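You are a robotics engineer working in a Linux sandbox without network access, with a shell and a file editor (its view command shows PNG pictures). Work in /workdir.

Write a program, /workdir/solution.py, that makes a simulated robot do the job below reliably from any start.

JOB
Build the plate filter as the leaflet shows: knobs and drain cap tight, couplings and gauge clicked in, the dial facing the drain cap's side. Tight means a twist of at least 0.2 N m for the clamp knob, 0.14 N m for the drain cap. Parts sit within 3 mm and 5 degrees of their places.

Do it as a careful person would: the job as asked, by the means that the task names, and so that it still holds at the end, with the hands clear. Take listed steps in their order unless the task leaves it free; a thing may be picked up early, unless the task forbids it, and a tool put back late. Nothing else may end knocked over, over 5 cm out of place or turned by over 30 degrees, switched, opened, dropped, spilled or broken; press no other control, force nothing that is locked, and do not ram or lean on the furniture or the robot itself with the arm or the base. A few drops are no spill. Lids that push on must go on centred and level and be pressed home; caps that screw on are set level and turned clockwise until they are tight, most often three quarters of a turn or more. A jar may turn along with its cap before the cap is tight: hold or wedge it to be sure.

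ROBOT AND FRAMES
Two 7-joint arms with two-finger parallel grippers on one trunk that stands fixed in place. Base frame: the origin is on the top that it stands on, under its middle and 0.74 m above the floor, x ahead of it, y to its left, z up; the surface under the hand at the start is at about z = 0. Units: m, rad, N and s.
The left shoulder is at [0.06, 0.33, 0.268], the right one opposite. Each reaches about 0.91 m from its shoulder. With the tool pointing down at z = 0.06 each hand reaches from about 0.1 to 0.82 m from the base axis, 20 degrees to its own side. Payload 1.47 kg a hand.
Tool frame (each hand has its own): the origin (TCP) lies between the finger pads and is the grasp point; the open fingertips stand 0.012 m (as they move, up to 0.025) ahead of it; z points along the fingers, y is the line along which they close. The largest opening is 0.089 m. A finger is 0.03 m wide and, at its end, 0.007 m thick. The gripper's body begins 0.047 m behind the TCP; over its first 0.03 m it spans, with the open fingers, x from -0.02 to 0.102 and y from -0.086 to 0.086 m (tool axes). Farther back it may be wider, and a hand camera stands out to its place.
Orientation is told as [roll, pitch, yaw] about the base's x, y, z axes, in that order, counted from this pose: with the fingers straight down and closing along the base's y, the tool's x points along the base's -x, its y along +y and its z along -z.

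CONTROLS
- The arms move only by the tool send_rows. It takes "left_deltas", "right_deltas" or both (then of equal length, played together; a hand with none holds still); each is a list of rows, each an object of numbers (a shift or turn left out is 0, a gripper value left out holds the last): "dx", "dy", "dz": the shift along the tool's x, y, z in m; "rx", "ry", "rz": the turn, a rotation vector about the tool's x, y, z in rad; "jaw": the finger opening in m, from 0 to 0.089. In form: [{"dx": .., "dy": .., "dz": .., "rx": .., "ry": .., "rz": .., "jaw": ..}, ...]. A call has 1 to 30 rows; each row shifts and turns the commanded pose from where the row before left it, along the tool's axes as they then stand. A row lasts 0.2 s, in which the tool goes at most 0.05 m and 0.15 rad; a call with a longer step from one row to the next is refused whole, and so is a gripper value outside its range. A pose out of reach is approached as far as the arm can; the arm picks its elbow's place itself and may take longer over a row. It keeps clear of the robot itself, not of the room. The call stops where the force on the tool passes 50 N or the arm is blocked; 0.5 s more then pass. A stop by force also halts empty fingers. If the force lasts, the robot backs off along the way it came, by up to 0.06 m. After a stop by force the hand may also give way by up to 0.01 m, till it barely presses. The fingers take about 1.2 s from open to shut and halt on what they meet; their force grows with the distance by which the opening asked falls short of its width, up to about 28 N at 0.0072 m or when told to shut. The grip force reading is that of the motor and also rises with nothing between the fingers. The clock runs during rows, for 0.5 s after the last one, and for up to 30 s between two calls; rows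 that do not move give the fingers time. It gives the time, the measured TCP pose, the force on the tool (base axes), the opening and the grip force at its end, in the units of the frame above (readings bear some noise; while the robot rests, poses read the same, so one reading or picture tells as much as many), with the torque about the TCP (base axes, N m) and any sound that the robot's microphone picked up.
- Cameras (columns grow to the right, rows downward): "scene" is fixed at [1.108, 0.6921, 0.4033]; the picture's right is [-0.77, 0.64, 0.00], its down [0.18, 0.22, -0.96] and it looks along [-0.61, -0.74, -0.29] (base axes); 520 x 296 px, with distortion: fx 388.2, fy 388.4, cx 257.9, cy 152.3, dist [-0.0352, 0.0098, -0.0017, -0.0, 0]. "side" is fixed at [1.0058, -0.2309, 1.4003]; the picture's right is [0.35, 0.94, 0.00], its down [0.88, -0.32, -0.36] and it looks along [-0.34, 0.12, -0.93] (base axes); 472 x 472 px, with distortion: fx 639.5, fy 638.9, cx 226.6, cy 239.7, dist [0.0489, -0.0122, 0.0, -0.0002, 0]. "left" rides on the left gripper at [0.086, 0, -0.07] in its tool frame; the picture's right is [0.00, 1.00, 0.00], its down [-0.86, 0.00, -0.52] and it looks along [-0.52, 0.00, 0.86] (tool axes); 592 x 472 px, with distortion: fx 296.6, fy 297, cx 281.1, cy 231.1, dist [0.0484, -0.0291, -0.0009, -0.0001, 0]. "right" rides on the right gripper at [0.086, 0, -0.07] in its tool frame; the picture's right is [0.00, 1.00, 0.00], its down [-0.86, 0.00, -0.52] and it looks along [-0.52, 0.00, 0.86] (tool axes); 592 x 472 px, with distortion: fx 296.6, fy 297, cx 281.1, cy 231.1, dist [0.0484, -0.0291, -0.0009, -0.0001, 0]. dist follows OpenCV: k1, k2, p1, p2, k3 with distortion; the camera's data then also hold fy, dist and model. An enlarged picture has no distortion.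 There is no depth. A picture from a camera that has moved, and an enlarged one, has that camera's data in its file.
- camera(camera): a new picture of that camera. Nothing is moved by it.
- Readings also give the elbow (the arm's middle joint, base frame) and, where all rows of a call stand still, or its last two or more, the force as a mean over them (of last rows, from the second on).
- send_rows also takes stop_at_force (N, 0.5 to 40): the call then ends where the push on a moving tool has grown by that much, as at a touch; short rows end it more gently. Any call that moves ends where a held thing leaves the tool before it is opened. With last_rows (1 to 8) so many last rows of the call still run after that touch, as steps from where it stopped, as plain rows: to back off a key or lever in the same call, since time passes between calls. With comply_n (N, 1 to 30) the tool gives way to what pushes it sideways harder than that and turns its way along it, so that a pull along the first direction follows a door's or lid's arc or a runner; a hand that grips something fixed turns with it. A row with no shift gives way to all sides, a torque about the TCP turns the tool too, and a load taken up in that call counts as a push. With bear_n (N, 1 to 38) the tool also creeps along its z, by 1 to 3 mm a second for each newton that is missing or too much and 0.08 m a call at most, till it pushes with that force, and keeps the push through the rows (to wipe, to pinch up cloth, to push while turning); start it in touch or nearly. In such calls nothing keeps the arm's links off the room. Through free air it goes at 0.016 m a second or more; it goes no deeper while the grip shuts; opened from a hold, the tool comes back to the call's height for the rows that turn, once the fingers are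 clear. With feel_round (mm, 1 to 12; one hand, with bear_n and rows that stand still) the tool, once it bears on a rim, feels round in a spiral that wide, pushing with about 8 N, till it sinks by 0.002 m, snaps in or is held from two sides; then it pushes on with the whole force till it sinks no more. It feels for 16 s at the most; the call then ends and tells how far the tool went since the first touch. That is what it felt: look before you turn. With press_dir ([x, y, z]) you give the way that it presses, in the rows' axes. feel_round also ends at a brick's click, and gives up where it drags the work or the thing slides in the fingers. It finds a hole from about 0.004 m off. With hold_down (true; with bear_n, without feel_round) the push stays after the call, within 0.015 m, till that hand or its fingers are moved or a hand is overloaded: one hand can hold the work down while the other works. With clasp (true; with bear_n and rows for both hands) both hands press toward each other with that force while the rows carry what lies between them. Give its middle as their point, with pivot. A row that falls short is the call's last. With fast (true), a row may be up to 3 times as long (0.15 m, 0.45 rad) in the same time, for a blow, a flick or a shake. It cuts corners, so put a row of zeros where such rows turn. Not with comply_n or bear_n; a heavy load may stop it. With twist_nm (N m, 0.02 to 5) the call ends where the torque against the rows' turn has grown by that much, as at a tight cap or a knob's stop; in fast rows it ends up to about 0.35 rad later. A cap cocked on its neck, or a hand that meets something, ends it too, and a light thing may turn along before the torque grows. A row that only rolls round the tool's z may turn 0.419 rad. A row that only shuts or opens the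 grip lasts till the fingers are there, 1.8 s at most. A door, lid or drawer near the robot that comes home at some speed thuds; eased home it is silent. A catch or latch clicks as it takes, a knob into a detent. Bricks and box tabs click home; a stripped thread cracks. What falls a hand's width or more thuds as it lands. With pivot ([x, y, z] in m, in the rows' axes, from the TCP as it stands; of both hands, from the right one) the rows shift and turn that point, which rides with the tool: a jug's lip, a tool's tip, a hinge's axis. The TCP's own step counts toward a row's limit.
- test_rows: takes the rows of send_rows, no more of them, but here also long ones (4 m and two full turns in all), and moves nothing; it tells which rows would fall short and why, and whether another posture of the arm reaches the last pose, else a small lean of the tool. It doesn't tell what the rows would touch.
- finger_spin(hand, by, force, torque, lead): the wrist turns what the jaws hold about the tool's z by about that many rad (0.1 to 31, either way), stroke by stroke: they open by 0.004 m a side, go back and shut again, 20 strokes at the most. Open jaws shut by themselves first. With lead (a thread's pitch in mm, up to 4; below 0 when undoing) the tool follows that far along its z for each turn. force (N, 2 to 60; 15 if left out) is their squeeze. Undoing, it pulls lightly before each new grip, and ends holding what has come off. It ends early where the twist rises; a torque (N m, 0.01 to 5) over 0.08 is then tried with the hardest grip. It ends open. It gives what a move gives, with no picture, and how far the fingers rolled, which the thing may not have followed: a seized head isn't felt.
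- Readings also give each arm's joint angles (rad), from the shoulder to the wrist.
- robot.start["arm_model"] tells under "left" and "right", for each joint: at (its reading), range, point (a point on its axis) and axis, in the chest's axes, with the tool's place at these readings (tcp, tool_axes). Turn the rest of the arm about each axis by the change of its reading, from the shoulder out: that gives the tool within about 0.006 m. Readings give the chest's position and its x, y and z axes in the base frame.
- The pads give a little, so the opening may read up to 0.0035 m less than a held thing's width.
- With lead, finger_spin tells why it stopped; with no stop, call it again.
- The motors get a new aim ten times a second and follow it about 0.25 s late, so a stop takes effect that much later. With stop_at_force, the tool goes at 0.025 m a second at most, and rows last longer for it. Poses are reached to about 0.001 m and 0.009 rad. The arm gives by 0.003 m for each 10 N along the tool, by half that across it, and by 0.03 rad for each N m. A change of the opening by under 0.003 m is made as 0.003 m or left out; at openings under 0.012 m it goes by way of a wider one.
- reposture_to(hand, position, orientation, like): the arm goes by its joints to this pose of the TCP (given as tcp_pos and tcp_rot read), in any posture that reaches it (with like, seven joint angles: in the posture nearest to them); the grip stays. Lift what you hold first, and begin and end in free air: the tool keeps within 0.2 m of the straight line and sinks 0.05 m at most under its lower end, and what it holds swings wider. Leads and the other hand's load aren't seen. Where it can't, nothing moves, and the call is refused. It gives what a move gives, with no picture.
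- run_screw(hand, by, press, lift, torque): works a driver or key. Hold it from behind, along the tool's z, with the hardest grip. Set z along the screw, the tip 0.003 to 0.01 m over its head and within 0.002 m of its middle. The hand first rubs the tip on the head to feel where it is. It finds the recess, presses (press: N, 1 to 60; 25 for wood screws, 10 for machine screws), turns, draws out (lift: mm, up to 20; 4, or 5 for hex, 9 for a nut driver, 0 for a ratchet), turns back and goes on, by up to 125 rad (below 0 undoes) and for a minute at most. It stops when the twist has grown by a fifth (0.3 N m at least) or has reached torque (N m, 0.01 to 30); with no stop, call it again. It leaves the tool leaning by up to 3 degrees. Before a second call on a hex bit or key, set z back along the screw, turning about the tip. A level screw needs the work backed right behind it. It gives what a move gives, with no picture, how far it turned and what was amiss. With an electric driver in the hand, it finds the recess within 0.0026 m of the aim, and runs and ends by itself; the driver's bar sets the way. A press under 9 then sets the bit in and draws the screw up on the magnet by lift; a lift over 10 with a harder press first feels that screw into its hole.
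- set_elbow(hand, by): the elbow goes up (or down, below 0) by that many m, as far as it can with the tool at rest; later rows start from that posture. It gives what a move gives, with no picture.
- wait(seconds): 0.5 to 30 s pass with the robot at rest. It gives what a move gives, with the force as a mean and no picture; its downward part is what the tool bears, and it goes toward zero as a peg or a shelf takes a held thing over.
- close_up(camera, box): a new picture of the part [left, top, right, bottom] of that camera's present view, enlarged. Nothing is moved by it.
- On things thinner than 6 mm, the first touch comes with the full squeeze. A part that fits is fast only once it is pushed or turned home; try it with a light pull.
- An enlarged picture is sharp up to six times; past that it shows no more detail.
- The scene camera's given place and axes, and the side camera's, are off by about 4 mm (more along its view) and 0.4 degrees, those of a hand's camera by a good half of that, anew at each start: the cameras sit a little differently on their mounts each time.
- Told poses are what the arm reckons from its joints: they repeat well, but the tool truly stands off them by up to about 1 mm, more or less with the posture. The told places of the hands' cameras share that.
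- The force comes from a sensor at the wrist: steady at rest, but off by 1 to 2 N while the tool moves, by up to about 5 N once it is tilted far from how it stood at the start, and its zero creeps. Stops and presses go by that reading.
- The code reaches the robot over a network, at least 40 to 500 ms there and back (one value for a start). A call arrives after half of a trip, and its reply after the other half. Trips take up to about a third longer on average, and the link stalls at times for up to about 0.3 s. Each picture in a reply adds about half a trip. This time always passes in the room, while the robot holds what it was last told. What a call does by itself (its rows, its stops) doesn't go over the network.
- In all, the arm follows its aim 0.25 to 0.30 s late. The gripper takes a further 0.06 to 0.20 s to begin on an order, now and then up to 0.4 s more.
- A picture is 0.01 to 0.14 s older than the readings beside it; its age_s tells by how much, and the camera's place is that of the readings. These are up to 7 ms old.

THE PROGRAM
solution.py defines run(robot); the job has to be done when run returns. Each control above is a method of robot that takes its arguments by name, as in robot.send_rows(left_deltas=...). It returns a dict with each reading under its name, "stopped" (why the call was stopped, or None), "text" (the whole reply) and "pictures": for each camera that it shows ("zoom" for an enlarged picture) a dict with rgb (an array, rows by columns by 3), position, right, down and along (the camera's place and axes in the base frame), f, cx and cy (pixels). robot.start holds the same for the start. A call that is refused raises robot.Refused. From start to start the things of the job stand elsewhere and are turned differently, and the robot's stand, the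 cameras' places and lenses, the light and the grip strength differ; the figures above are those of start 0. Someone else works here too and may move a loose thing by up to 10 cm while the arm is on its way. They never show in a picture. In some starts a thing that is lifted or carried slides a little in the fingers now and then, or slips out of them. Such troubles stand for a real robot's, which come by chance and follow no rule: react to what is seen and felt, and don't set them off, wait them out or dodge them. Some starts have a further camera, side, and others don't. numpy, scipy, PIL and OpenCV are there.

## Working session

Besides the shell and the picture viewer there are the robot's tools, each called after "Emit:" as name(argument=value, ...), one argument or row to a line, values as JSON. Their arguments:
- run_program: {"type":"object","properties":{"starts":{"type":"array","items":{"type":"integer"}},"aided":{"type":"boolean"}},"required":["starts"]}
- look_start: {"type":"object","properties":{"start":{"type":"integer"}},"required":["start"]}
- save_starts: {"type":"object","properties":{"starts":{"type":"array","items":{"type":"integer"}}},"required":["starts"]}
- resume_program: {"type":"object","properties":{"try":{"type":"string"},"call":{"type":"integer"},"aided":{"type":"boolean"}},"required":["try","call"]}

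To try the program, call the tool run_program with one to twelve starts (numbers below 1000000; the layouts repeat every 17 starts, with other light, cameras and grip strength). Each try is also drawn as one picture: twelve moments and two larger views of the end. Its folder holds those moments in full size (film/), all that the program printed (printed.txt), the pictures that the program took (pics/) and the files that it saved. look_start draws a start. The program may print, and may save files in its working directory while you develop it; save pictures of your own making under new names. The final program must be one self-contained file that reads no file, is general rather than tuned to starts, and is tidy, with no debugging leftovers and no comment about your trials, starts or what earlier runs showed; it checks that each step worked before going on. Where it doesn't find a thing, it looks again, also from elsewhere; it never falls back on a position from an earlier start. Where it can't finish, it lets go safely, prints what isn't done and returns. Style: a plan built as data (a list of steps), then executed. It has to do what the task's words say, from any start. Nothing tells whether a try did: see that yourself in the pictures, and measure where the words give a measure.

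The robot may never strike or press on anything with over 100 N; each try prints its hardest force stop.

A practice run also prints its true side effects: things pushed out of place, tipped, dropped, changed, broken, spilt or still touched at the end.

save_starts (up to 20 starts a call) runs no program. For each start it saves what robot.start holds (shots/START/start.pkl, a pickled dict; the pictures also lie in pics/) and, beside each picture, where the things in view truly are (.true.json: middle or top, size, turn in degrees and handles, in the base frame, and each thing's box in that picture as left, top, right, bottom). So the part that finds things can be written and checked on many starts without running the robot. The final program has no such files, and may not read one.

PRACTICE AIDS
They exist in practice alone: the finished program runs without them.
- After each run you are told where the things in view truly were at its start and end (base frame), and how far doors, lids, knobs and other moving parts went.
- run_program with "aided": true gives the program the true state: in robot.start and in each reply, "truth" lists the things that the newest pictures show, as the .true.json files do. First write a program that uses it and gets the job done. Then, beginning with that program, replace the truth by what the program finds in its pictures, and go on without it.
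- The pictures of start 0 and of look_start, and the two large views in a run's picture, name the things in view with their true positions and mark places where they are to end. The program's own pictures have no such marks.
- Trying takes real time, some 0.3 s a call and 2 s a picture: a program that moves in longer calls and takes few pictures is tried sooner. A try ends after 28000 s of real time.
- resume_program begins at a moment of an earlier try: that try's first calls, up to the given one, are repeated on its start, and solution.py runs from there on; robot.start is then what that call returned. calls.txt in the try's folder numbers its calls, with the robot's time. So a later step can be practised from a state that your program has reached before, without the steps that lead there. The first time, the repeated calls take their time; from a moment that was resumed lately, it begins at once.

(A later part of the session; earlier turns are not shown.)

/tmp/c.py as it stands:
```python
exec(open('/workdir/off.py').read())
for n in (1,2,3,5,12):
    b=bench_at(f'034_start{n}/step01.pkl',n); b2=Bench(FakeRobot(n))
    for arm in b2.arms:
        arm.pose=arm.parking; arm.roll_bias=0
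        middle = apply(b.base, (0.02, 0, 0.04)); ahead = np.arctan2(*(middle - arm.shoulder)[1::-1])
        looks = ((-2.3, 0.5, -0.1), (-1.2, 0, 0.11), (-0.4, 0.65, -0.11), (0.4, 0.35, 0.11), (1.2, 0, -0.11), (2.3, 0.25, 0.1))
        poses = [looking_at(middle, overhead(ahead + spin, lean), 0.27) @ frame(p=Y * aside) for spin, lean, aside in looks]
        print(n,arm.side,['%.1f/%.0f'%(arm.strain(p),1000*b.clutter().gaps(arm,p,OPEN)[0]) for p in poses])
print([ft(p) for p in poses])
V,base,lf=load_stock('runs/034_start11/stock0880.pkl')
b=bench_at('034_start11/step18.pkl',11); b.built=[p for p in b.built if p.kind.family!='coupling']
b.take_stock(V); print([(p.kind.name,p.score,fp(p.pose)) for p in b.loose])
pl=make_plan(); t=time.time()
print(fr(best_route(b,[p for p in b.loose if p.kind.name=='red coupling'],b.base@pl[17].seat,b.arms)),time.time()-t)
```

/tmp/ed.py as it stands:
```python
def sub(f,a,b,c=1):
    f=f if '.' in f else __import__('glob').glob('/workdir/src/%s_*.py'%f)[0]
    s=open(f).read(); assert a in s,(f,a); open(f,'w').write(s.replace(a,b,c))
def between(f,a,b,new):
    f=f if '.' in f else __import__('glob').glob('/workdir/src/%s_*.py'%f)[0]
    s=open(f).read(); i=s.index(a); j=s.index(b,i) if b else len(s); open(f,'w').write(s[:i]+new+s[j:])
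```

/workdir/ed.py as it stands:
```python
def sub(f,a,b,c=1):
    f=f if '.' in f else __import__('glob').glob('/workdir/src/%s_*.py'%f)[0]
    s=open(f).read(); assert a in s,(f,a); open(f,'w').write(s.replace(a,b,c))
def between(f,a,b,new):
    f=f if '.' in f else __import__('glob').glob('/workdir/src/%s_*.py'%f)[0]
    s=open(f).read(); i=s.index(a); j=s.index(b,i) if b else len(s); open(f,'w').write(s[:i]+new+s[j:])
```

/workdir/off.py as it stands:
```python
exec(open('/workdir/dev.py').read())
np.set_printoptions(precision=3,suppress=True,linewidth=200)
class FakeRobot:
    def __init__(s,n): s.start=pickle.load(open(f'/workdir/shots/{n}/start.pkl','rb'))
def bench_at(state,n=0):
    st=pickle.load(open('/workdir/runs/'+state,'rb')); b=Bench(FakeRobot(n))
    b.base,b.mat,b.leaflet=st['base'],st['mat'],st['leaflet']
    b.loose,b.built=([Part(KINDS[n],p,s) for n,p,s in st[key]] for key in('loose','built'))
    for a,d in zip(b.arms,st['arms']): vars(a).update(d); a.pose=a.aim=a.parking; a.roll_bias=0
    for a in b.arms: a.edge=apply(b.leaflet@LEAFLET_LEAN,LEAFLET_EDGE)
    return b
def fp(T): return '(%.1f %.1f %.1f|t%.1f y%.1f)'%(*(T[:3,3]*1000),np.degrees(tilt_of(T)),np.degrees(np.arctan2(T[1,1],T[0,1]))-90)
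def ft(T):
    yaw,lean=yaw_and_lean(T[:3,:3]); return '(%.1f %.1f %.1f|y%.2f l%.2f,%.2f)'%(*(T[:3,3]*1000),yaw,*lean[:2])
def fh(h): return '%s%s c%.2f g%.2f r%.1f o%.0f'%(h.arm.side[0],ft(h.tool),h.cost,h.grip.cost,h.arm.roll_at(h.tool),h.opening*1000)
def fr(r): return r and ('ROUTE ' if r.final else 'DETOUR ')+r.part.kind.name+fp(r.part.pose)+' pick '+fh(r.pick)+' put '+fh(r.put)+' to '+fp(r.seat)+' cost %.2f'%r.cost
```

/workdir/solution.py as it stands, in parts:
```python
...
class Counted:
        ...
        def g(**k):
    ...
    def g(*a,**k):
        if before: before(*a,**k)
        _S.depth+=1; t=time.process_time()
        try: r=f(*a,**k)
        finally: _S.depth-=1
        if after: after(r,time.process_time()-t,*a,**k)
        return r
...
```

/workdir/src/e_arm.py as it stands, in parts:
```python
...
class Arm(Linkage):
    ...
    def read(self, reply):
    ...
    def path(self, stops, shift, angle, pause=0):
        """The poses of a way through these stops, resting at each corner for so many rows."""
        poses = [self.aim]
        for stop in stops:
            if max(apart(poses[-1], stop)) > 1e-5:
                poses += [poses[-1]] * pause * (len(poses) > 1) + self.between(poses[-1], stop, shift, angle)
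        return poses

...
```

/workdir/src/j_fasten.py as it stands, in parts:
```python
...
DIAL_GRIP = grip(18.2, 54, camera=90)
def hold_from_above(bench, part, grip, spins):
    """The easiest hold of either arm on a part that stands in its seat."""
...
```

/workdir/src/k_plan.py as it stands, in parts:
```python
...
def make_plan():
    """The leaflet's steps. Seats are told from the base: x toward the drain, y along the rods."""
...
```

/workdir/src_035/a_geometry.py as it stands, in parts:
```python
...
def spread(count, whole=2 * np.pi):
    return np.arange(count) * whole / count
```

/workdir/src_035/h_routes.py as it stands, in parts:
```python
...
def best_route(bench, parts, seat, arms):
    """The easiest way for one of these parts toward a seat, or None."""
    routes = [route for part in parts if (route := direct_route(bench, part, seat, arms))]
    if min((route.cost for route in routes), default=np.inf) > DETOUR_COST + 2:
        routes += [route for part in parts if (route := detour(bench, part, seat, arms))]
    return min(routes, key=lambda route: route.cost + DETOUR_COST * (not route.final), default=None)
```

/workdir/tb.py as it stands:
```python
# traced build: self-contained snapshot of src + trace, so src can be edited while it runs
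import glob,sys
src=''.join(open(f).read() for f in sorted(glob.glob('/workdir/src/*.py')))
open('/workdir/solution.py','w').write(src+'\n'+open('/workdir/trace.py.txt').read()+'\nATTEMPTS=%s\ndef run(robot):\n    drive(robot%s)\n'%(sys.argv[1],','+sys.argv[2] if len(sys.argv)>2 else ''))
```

```bash
cd /workdir && python - <<'E'
import sys; sys.path.insert(0,'/workdir')
from ed import *
sub('g','((-2.3, 0.5, -0.1), (-1.2, 0, 0.11), (-0.4, 0.65, -0.11), (0.4, 0.35, 0.11), (1.2, 0, -0.11), (2.3, 0.25, 0.1))','((-1.9, 0.4, -0.1), (-1.2, 0, 0.11), (-0.4, 0.65, -0.11), (0.4, 0.35, 0.11), (1.2, 0, -0.11), (1.9, 0.25, 0.1))')
E
sed -i 's/(-2.3, 0.5/(-1.9, 0.4/; s/(2.3, 0.25/(1.9, 0.25/' /tmp/c.py; python /tmp/c.py | head -10; cat > /tmp/c2.py <<'E'
exec(open('/workdir/off.py').read())
pl=make_plan()
for n in (1,2,3,5,6,7,9,10,11,12,13,14):
    for k in (17,19,21):
        try: b=bench_at(f'034_start{n}/step{k}.pkl',n)
        except FileNotFoundError: continue
        t=time.time(); print(n,fr(best_route(b,[p for p in b.loose if p.kind.name==pl[k].part],b.base@pl[k].seat,b.arms)),'%.1f'%(time.time()-t))
b=bench_at('034_start1/step22.pkl',1); g=[p for p in b.built if p.kind.family=='gauge'][0]; print(fp(g.pose),fh(hold_from_above(b,g,DIAL_GRIP,spread(2))))
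E
python /tmp/c2.py | cut -c1-230
```

```text
1 left ['inf/30', '0.1/30', '0.4/30', '0.1/30', '0.1/30', 'inf/30']
1 right ['inf/30', '0.1/30', '0.2/30', '0.1/30', '0.1/30', 'inf/30']
2 left ['inf/30', '0.1/30', '0.4/30', '0.1/30', '0.1/30', '1.5/30']
2 right ['inf/30', '0.1/30', '0.2/30', '0.1/30', '0.1/30', 'inf/30']
3 left ['inf/30', '0.1/30', '0.4/30', '0.1/30', '0.1/30', 'inf/30']
3 right ['inf/30', '0.1/30', '0.2/30', '0.1/30', '0.1/30', 'inf/30']
5 left ['inf/30', '0.1/30', '0.3/30', '0.1/30', '0.1/30', 'inf/30']
5 right ['inf/30', '0.1/30', '0.2/30', '0.1/30', '0.1/30', 'inf/30']
12 left ['inf/30', '0.1/30', '0.4/30', '0.1/30', '0.1/30', '1.6/30']
12 right ['inf/30', '0.1/30', '0.2/30', '0.2/30', '0.1/30', 'inf/30']
1 DETOUR red coupling(389.3 -49.9 18.9|t92.7 y-28.4) pick r(402.6 -56.7 38.5|y2.65 l0.01,0.05) c0.15 g0.15 r-1.9 o35 put r(411.7 -8.2 38.7|y-1.05 l-0.01,0.01) c0.92 g0.15 r1.9 o27 to (418.4 -20.5 18.4|t90.0 y-60.0) cost 1.96 4.6
1 ROUTE blue coupling(383.6 146.9 20.2|t92.4 y-261.9) pick l(372.2 177.8 39.4|y1.60 l-0.67,-0.38) c1.40 g0.45 r-0.2 o35 put l(562.6 54.1 67.6|y-1.40 l-0.89,-0.16) c0.36 g0.45 r2.1 o27 to (566.3 32.8 30.3|t0.0 y0.0) cost 2.21 0.6
1 ROUTE gauge(408.4 276.7 17.2|t89.5 y44.5) pick l(451.0 318.5 43.8|y0.78 l-0.34,0.34) c0.26 g0.70 r-0.6 o55 put l(474.0 -28.8 187.4|y-0.00 l-0.00,-1.08) c0.43 g0.70 r-2.1 o47 to (500.1 -28.8 123.5|t0.0 y-0.2) cost 1.39 0.1
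2 ROUTE red coupling(386.5 99.3 18.3|t90.0 y-261.1) pick r(381.5 133.6 37.7|y1.73 l-0.38,-0.04) c0.17 g0.15 r-0.6 o35 put r(511.0 -62.1 71.0|y1.39 l1.17,-0.22) c0.99 g0.15 r-2.5 o27 to (514.6 -43.0 30.3|t0.0 y-0.6) cost 1.30 0.7
2 ROUTE blue coupling(406.7 238.7 18.3|t90.1 y-265.2) pick l(404.5 269.5 39.4|y1.66 l-0.53,-0.03) c0.17 g0.15 r-1.1 o35 put l(513.1 102.3 67.1|y-1.40 l-1.03,-0.18) c0.68 g0.15 r2.4 o27 to (516.8 81.4 30.3|t0.0 y0.0) cost 1.00 0.3
2 ROUTE gauge(309.8 413.9 17.6|t90.0 y-18.5) pick l(364.6 395.6 39.7|y-0.32 l0.15,0.46) c0.15 g0.00 r0.1 o55 put l(427.3 19.7 185.3|y-0.01 l-0.01,-1.08) c0.42 g0.00 r-2.1 o47 to (449.4 19.5 123.5|t0.0 y-0.5) cost 0.57 0.0
3 DETOUR red coupling(634.7 52.1 19.2|t89.2 y-199.1) pick l(621.8 56.7 39.7|y-0.33 l-0.00,0.02) c0.11 g0.15 r-0.2 o35 put l(409.3 -8.8 38.7|y-1.31 l-0.00,0.02) c0.36 g0.15 r0.4 o27 to (412.5 -22.4 18.4|t90.0 y-75.0) cost 1.42 3.5
3 ROUTE blue coupling(739.4 209.8 9.4|t87.7 y-220.6) pick l(718.8 227.6 33.2|y2.44 l-0.32,-0.36) c0.89 g0.30 r-2.3 o35 put l(569.5 103.4 64.5|y-1.74 l-1.03,0.18) c0.59 g0.30 r2.2 o27 to (565.6 81.0 30.3|t0.0 y0.2) cost 1.78 0.4
3 DETOUR gauge(321.3 308.9 7.1|t89.5 y-67.0) pick r(342.8 259.6 34.3|y1.97 l-0.02,0.02) c0.34 g0.70 r-0.8 o55 put r(402.5 5.8 43.1|y-1.05 l-0.00,-0.00) c0.22 g0.70 r2.0 o47 to (429.5 -40.9 16.3|t90.0 y-240.0) cost 1.87 1.8
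5 ROUTE red coupling(598.3 -22.2 16.2|t83.1 y9.6) pick l(627.3 -16.8 40.8|y0.19 l-0.02,0.14) c0.78 g0.30 r-0.7 o35 put l(576.8 -123.9 68.5|y-2.10 l-1.13,0.66) c1.83 g0.30 r2.0 o27 to (566.4 -142.0 30.3|t0.0 y-0.1) cost 2.91 0.3
5 ROUTE blue coupling(528.8 104.2 17.5|t88.3 y-162.6) pick l(497.5 94.5 38.2|y-2.85 l0.15,-0.47) c0.19 g0.00 r1.5 o35 put l(569.4 1.1 69.7|y-1.74 l-1.03,0.18) c0.50 g0.00 r2.1 o27 to (566.1 -18.3 30.3|t0.0 y0.3) cost 0.69 0.2
5 None 0.5
6 ROUTE red coupling(712.8 144.6 19.1|t91.6 y-224.3) pick l(698.0 170.6 39.5|y2.46 l-0.63,-0.17) c0.30 g0.30 r-2.1 o35 put l(576.8 -121.9 64.5|y-2.10 l-0.90,0.53) c1.57 g0.30 r2.0 o27 to (565.2 -141.4 30.3|t0.0 y-0.6) cost 2.17 0.
6 ROUTE blue coupling(456.5 137.2 19.5|t91.2 y-41.0) pick l(482.1 115.2 38.6|y-0.72 l0.35,0.42) c0.20 g0.00 r0.1 o35 put l(569.8 1.6 69.7|y-1.75 l-1.03,0.18) c0.50 g0.00 r2.1 o27 to (566.3 -17.8 30.3|t0.0 y-0.2) cost 0.69 0.2
6 ROUTE gauge(418.2 290.3 17.7|t89.4 y-178.1) pick r(356.9 288.1 39.7|y0.03 l0.03,-0.69) c0.26 g0.00 r1.8 o55 put r(477.1 -78.4 189.1|y3.13 l-0.01,-0.87) c0.30 g0.00 r-1.4 o47 to (498.6 -78.6 123.5|t0.0 y-0.7) cost 0.55 0.1
7 DETOUR red coupling(440.1 44.3 14.6|t88.2 y89.7) pick l(440.6 68.2 34.5|y-0.00 l0.03,0.02) c0.08 g1.50 r-0.8 o64 put l(407.5 -1.2 37.6|y0.26 l-0.00,0.02) c0.08 g1.50 r-1.1 o56 to (413.5 -25.0 18.4|t90.0 y-75.0) cost 2.42 4.0
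7 ROUTE blue coupling(669.8 14.5 19.9|t90.1 y-188.2) pick r(636.7 19.3 39.6|y3.00 l-0.08,-0.52) c0.19 g0.00 r-1.8 o35 put r(555.9 -1.0 69.7|y-1.05 l-0.91,-0.52) c0.73 g0.00 r2.2 o27 to (565.8 -18.1 30.3|t0.0 y-0.0) cost 0.92 0.5
7 ROUTE gauge(439.7 250.9 16.9|t89.7 y-269.9) pick l(439.8 304.5 39.9|y-1.57 l-0.34,0.01) c0.10 g0.45 r1.9 o55 put l(477.2 -84.7 181.3|y-2.89 l0.31,-1.18) c1.06 g0.45 r1.0 o47 to (499.2 -79.0 123.5|t0.0 y-0.4) cost 1.61 0.2
9 ROUTE red coupling(621.5 -11.4 15.1|t86.8 y54.8) pick l(639.0 12.4 38.0|y0.95 l-0.37,0.29) c0.73 g0.15 r-1.2 o35 put l(576.7 -124.8 67.1|y-2.10 l-0.90,0.53) c1.68 g0.15 r2.0 o27 to (565.9 -143.1 30.3|t0.0 y-0.6) cost 2.56 0.5
9 ROUTE blue coupling(734.5 -1.8 7.0|t82.3 y-187.5) pick l(709.9 1.8 33.4|y3.00 l-0.06,-0.38) c1.14 g0.30 r2.6 o35 put l(571.5 2.3 64.5|y-1.75 l-1.03,0.19) c0.56 g0.30 r2.1 o27 to (567.4 -20.0 30.3|t0.0 y-0.2) cost 2.00 0.5
9 DETOUR gauge(395.8 214.7 22.3|t100.8 y-145.6) pick r(348.3 183.7 30.9|y0.61 l-0.01,-0.24) c0.12 g0.00 r0.8 o55 put r(406.1 2.9 35.6|y-1.26 l-0.00,-0.00) c0.12 g0.00 r2.2 o47 to (422.8 -48.4 16.3|t90.0 y-252.0) cost 0.89 2.1
10 ROUTE red coupling(637.2 -38.4 20.6|t91.3 y-95.2) pick r(634.0 -74.7 37.7|y-1.67 l0.68,-0.05) c0.24 g0.15 r1.4 o35 put r(562.6 -160.0 72.3|y1.39 l0.89,-0.16) c0.34 g0.15 r-2.1 o27 to (565.7 -142.3 30.3|t0.0 y-0.1) cost 0.74 0.2
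10 ROUTE blue coupling(389.0 -86.0 18.9|t89.9 y78.3) pick r(396.1 -53.4 38.7|y1.37 l-0.51,0.12) c0.28 g0.00 r-0.4 o35 put r(556.1 -1.2 69.7|y-1.05 l-0.91,-0.53) c0.72 g0.00 r2.2 o27 to (566.0 -18.3 30.3|t0.0 y0.1) cost 1.00 0.6
10 ROUTE gauge(424.3 241.1 17.4|t89.5 y-208.4) pick r(376.1 267.4 40.3|y2.65 l-0.18,-0.31) c0.67 g0.15 r-1.3 o55 put r(480.5 -69.2 182.6|y-0.52 l-0.60,-1.04) c1.64 g0.15 r2.3 o47 to (499.9 -80.4 123.5|t0.0 y0.1) cost 2.46 0.5
11 ROUTE red coupling(618.9 -85.2 17.0|t89.1 y-14.0) pick r(649.9 -92.9 38.3|y-0.25 l0.06,0.24) c2.42 g0.30 r0.6 o35 put r(562.2 -164.1 68.5|y1.39 l1.29,-0.23) c1.05 g0.30 r-2.5 o27 to (565.9 -143.5 30.3|t0.0 y-0.3) cost 3.77 0.2
12 DETOUR red coupling(408.6 256.8 15.0|t94.7 y-23.2) pick l(435.8 244.8 35.5|y-0.42 l0.03,0.08) c0.26 g0.70 r-0.0 o35 put l(411.5 7.9 41.2|y-1.05 l-0.01,0.01) c0.08 g0.70 r0.2 o27 to (397.2 31.9 18.4|t90.0 y-240.0) cost 1.72 4.0
12 ROUTE blue coupling(611.2 155.5 18.1|t89.3 y2.2) pick l(643.1 156.7 39.3|y0.04 l-0.01,0.25) c1.77 g0.30 r-0.4 o35 put l(555.6 198.6 68.5|y-1.04 l-1.13,-0.66) c1.59 g0.30 r2.7 o27 to (566.1 180.6 30.3|t0.0 y0.2) cost 3.66 0.2
12 ROUTE gauge(376.1 377.2 14.4|t88.0 y42.9) pick l(417.3 416.6 38.4|y0.74 l-0.33,0.31) c0.30 g0.00 r-0.4 o55 put l(477.3 121.4 185.3|y-0.01 l-0.01,-1.08) c0.42 g0.00 r-2.1 o47 to (499.4 121.1 123.5|t0.0 y-0.7) cost 0.71 0.1
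13 ROUTE red coupling(376.8 -115.8 19.5|t91.9 y59.3) pick r(394.1 -87.8 39.3|y1.03 l-0.24,0.17) c1.47 g0.30 r-0.2 o35 put r(567.4 -163.3 68.5|y1.74 l1.29,0.22) c0.83 g0.30 r-2.4 o27 to (563.9 -142.7 30.3|t0.0 y-0.4) cost 2.60 0.8
13 ROUTE blue coupling(600.4 -17.7 16.2|t88.8 y9.8) pick r(631.8 -12.5 37.7|y0.17 l-0.04,0.24) c1.34 g0.30 r0.3 o35 put r(554.2 -1.5 68.5|y-1.05 l-1.13,-0.65) c1.10 g0.30 r2.2 o27 to (564.6 -19.5 30.3|t0.0 y-0.0) cost 2.75 0.2
13 DETOUR gauge(382.8 262.3 17.8|t88.8 y-0.9) pick l(436.3 261.3 39.3|y-0.50 l0.01,-0.02) c0.59 g0.90 r0.1 o55 put l(411.1 2.3 36.6|y0.56 l-0.00,-0.00) c0.08 g0.90 r-1.4 o47 to (384.1 -44.5 16.3|t90.0 y60.0) cost 2.12 1.6
14 DETOUR red coupling(721.9 176.8 10.5|t90.2 y-86.9) pick l(723.5 155.8 35.1|y1.62 l0.00,0.02) c0.95 g0.70 r-1.9 o35 put l(400.8 -61.1 41.8|y-1.57 l-0.00,-0.33) c0.12 g0.70 r0.2 o27 to (408.8 -82.1 18.4|t90.0 y-90.0) cost 2.58 2.
14 ROUTE blue coupling(412.9 0.2 32.6|t85.8 y42.9) pick l(431.7 26.9 53.6|y0.65 l-0.53,0.13) c0.17 g0.00 r-0.6 o35 put l(573.4 2.9 69.7|y-1.77 l-1.03,0.21) c0.50 g0.00 r2.1 o27 to (569.5 -16.4 30.3|t0.0 y-1.6) cost 0.67 0.3
14 ROUTE gauge(384.2 257.1 16.5|t88.1 y-74.7) pick l(397.3 201.5 40.3|y-1.28 l0.46,0.05) c0.14 g0.00 r0.3 o55 put l(477.3 -81.4 185.3|y0.01 l0.01,-1.08) c0.44 g0.00 r-2.0 o47 to (499.4 -81.2 123.5|t0.0 y0.4) cost 0.57 0.1
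(499.2 -30.7 124.5|t0.1 y0.2) r(499.2 -30.7 203.8|y1.57 l-0.00,-0.00) c0.10 g0.00 r-0.9 o25
```

```bash
cd /workdir && python - <<'E'
import sys; sys.path.insert(0,'/workdir')
from ed import *
L='((-2.1, 0.5, 0.1), (-1.2, 0, -0.11), (-0.4, 0.65, 0.11), (0.4, 0.35, -0.11), (1.2, 0, 0.11), (2.1, 0.25, -0.1))'
sub('g','((-1.9, 0.4, -0.1), (-1.2, 0, 0.11), (-0.4, 0.65, -0.11), (0.4, 0.35, 0.11), (1.2, 0, -0.11), (1.9, 0.25, 0.1))',L)
sub('/tmp/c.py','((-1.9, 0.4, -0.1), (-1.2, 0, 0.11), (-0.4, 0.65, -0.11), (0.4, 0.35, 0.11), (1.2, 0, -0.11), (1.9, 0.25, 0.1))',L)
E
python /tmp/c.py | head -10;  awk '/=== STEP 21/{p=1} /=== STEP 22/{p=0} p' runs/034_start5/dbg.txt | grep -v send | cut -c1-250; grep "stock" runs/034_start5/dbg.txt | head -1 | tr ';' '\n' | grep gauge
```

```text
1 left ['inf/30', 'inf/30', 'inf/30', '0.1/30', 'inf/30', '0.4/30']
1 right ['0.7/30', '3.2/30', '1.1/30', '0.1/30', '3.8/30', '0.2/30']
2 left ['0.9/30', '0.5/30', 'inf/30', '0.1/30', '0.4/30', '0.5/30']
2 right ['0.7/30', '1.4/30', '1.2/30', '0.1/30', '1.9/30', '0.2/30']
3 left ['2.6/30', '4.5/30', 'inf/5', '0.1/30', '4.0/30', '0.5/30']
3 right ['1.1/30', 'inf/30', '1.1/30', '0.1/30', 'inf/30', '0.2/30']
5 left ['inf/30', 'inf/30', 'inf/30', '0.1/30', 'inf/30', '0.4/30']
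5 right ['0.7/30', '1.0/30', '1.2/30', '0.1/30', '1.4/30', '0.2/30']
12 left ['1.5/30', '0.9/30', 'inf/30', '0.1/30', '0.5/30', '0.5/30']
12 right ['inf/30', 'inf/30', '1.0/30', '0.1/30', 'inf/30', '0.8/30']
 973  1364 1903 === STEP 21 gauge in the head
 980  1372 1912 examine gauge 0.27 (366.3 144.5 12.5|t88.4 y-262.1) d [-1.7  1.1  0.7] nv 2
 980  1372 1912 examine gauge 0.66 (365.0 144.6 15.6|t91.4 y-263.8) d [ 0. -0.  0.] nv 2
 980  1372 1912 polished gauge 0.66 (365.0 144.6 15.6|t91.4 y-263.8) cpu0.2
 980  1372 1912 ROUTE gauge (365.0 144.6 15.6|t91.4 y-263.8) pick l(352.1 202.9 37.0|y1.601 l-0.489,-0.325) c1.82 r-0.7 o55 put l(477.4 -80.5 186.2|y0.003 l0.003,-1.082) c0.44 r-2.0 o47 g0.35 cpu0.1
 984  1379 1917 REPOSTURE trouble_with q3 -0.23 
 988  1384 1921 REPOSTURE trouble_with q3 -0.19 
 996  1398 1934 REPOSTURE trouble_with q3 0.41 
1000  1404 1941 REPOSTURE trouble_with q3 0.16 
1002  1405 1943 check_load 0.65 (500.5 -80.2 145.9|t0.4 y-0.4) d [-0.3  0.1  0.4] rot [-0.   0.4 -0.5]
1003  1405 1944 check_base 0.62 (499.9 -80.1 107.1|t0.4 y-0.0) d [-2.2  0.2  0. ] rot [-0.   0.  -0.1]
1009  1408 1948 settled [-0.36 -0.25  0.07] 0.0016 q3 0.17
1016  1416 1960 sight gauge 0.69 (500.6 -79.9 125.1|t0.2 y0.7) d [1.2 0.2 0.1] nv 1
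 gauge 0.48 (369.1 143.8 17.4|t95.6 y-264.2)
```

```bash
cd /workdir && python - <<'E'
import sys; sys.path.insert(0,'/workdir')
from ed import *
K='((-2.1, 0.5, 0.1), (-1.2, 0, -0.11), (-0.4, 0.65, 0.11), (0.4, 0.35, -0.11), (1.2, 0, 0.11), (2.1, 0.25, -0.1))'
L='((-2.0, 0.3, 0.11), (-1.2, 0, 0.11), (-0.4, 0.65, -0.11), (0.4, 0.35, 0.11), (1.2, 0, -0.11), (2.0, 0.45, -0.11))'
sub('g',K,L); sub('/tmp/c.py',K,L)
E
python /tmp/c.py | head -10; python tb.py 6
```

```text
1 left ['0.2/30', '0.1/30', '0.4/30', '0.1/30', '0.1/30', '0.4/30']
1 right ['0.4/30', '0.1/30', '0.2/30', '0.1/30', '0.1/30', '0.5/30']
2 left ['0.2/30', '0.1/30', '0.4/30', '0.1/30', '0.1/30', '0.6/30']
2 right ['0.4/30', '0.1/30', '0.2/30', '0.1/30', '0.1/30', '0.3/30']
3 left ['0.2/30', '0.1/30', '0.4/30', '0.1/30', '0.1/30', '0.5/30']
3 right ['0.3/30', '0.1/30', '0.2/30', '0.1/30', '0.1/30', '1.0/30']
5 left ['0.2/30', '0.1/30', '0.3/30', '0.1/30', '0.1/30', '0.7/30']
5 right ['0.4/30', '0.1/30', '0.2/30', '0.1/30', '0.1/30', '0.4/30']
12 left ['0.2/30', '0.1/30', '0.4/30', '0.1/30', '0.1/30', '0.6/30']
12 right ['0.3/30', '0.1/30', '0.2/30', '0.2/30', '0.1/30', 'inf/30']
```

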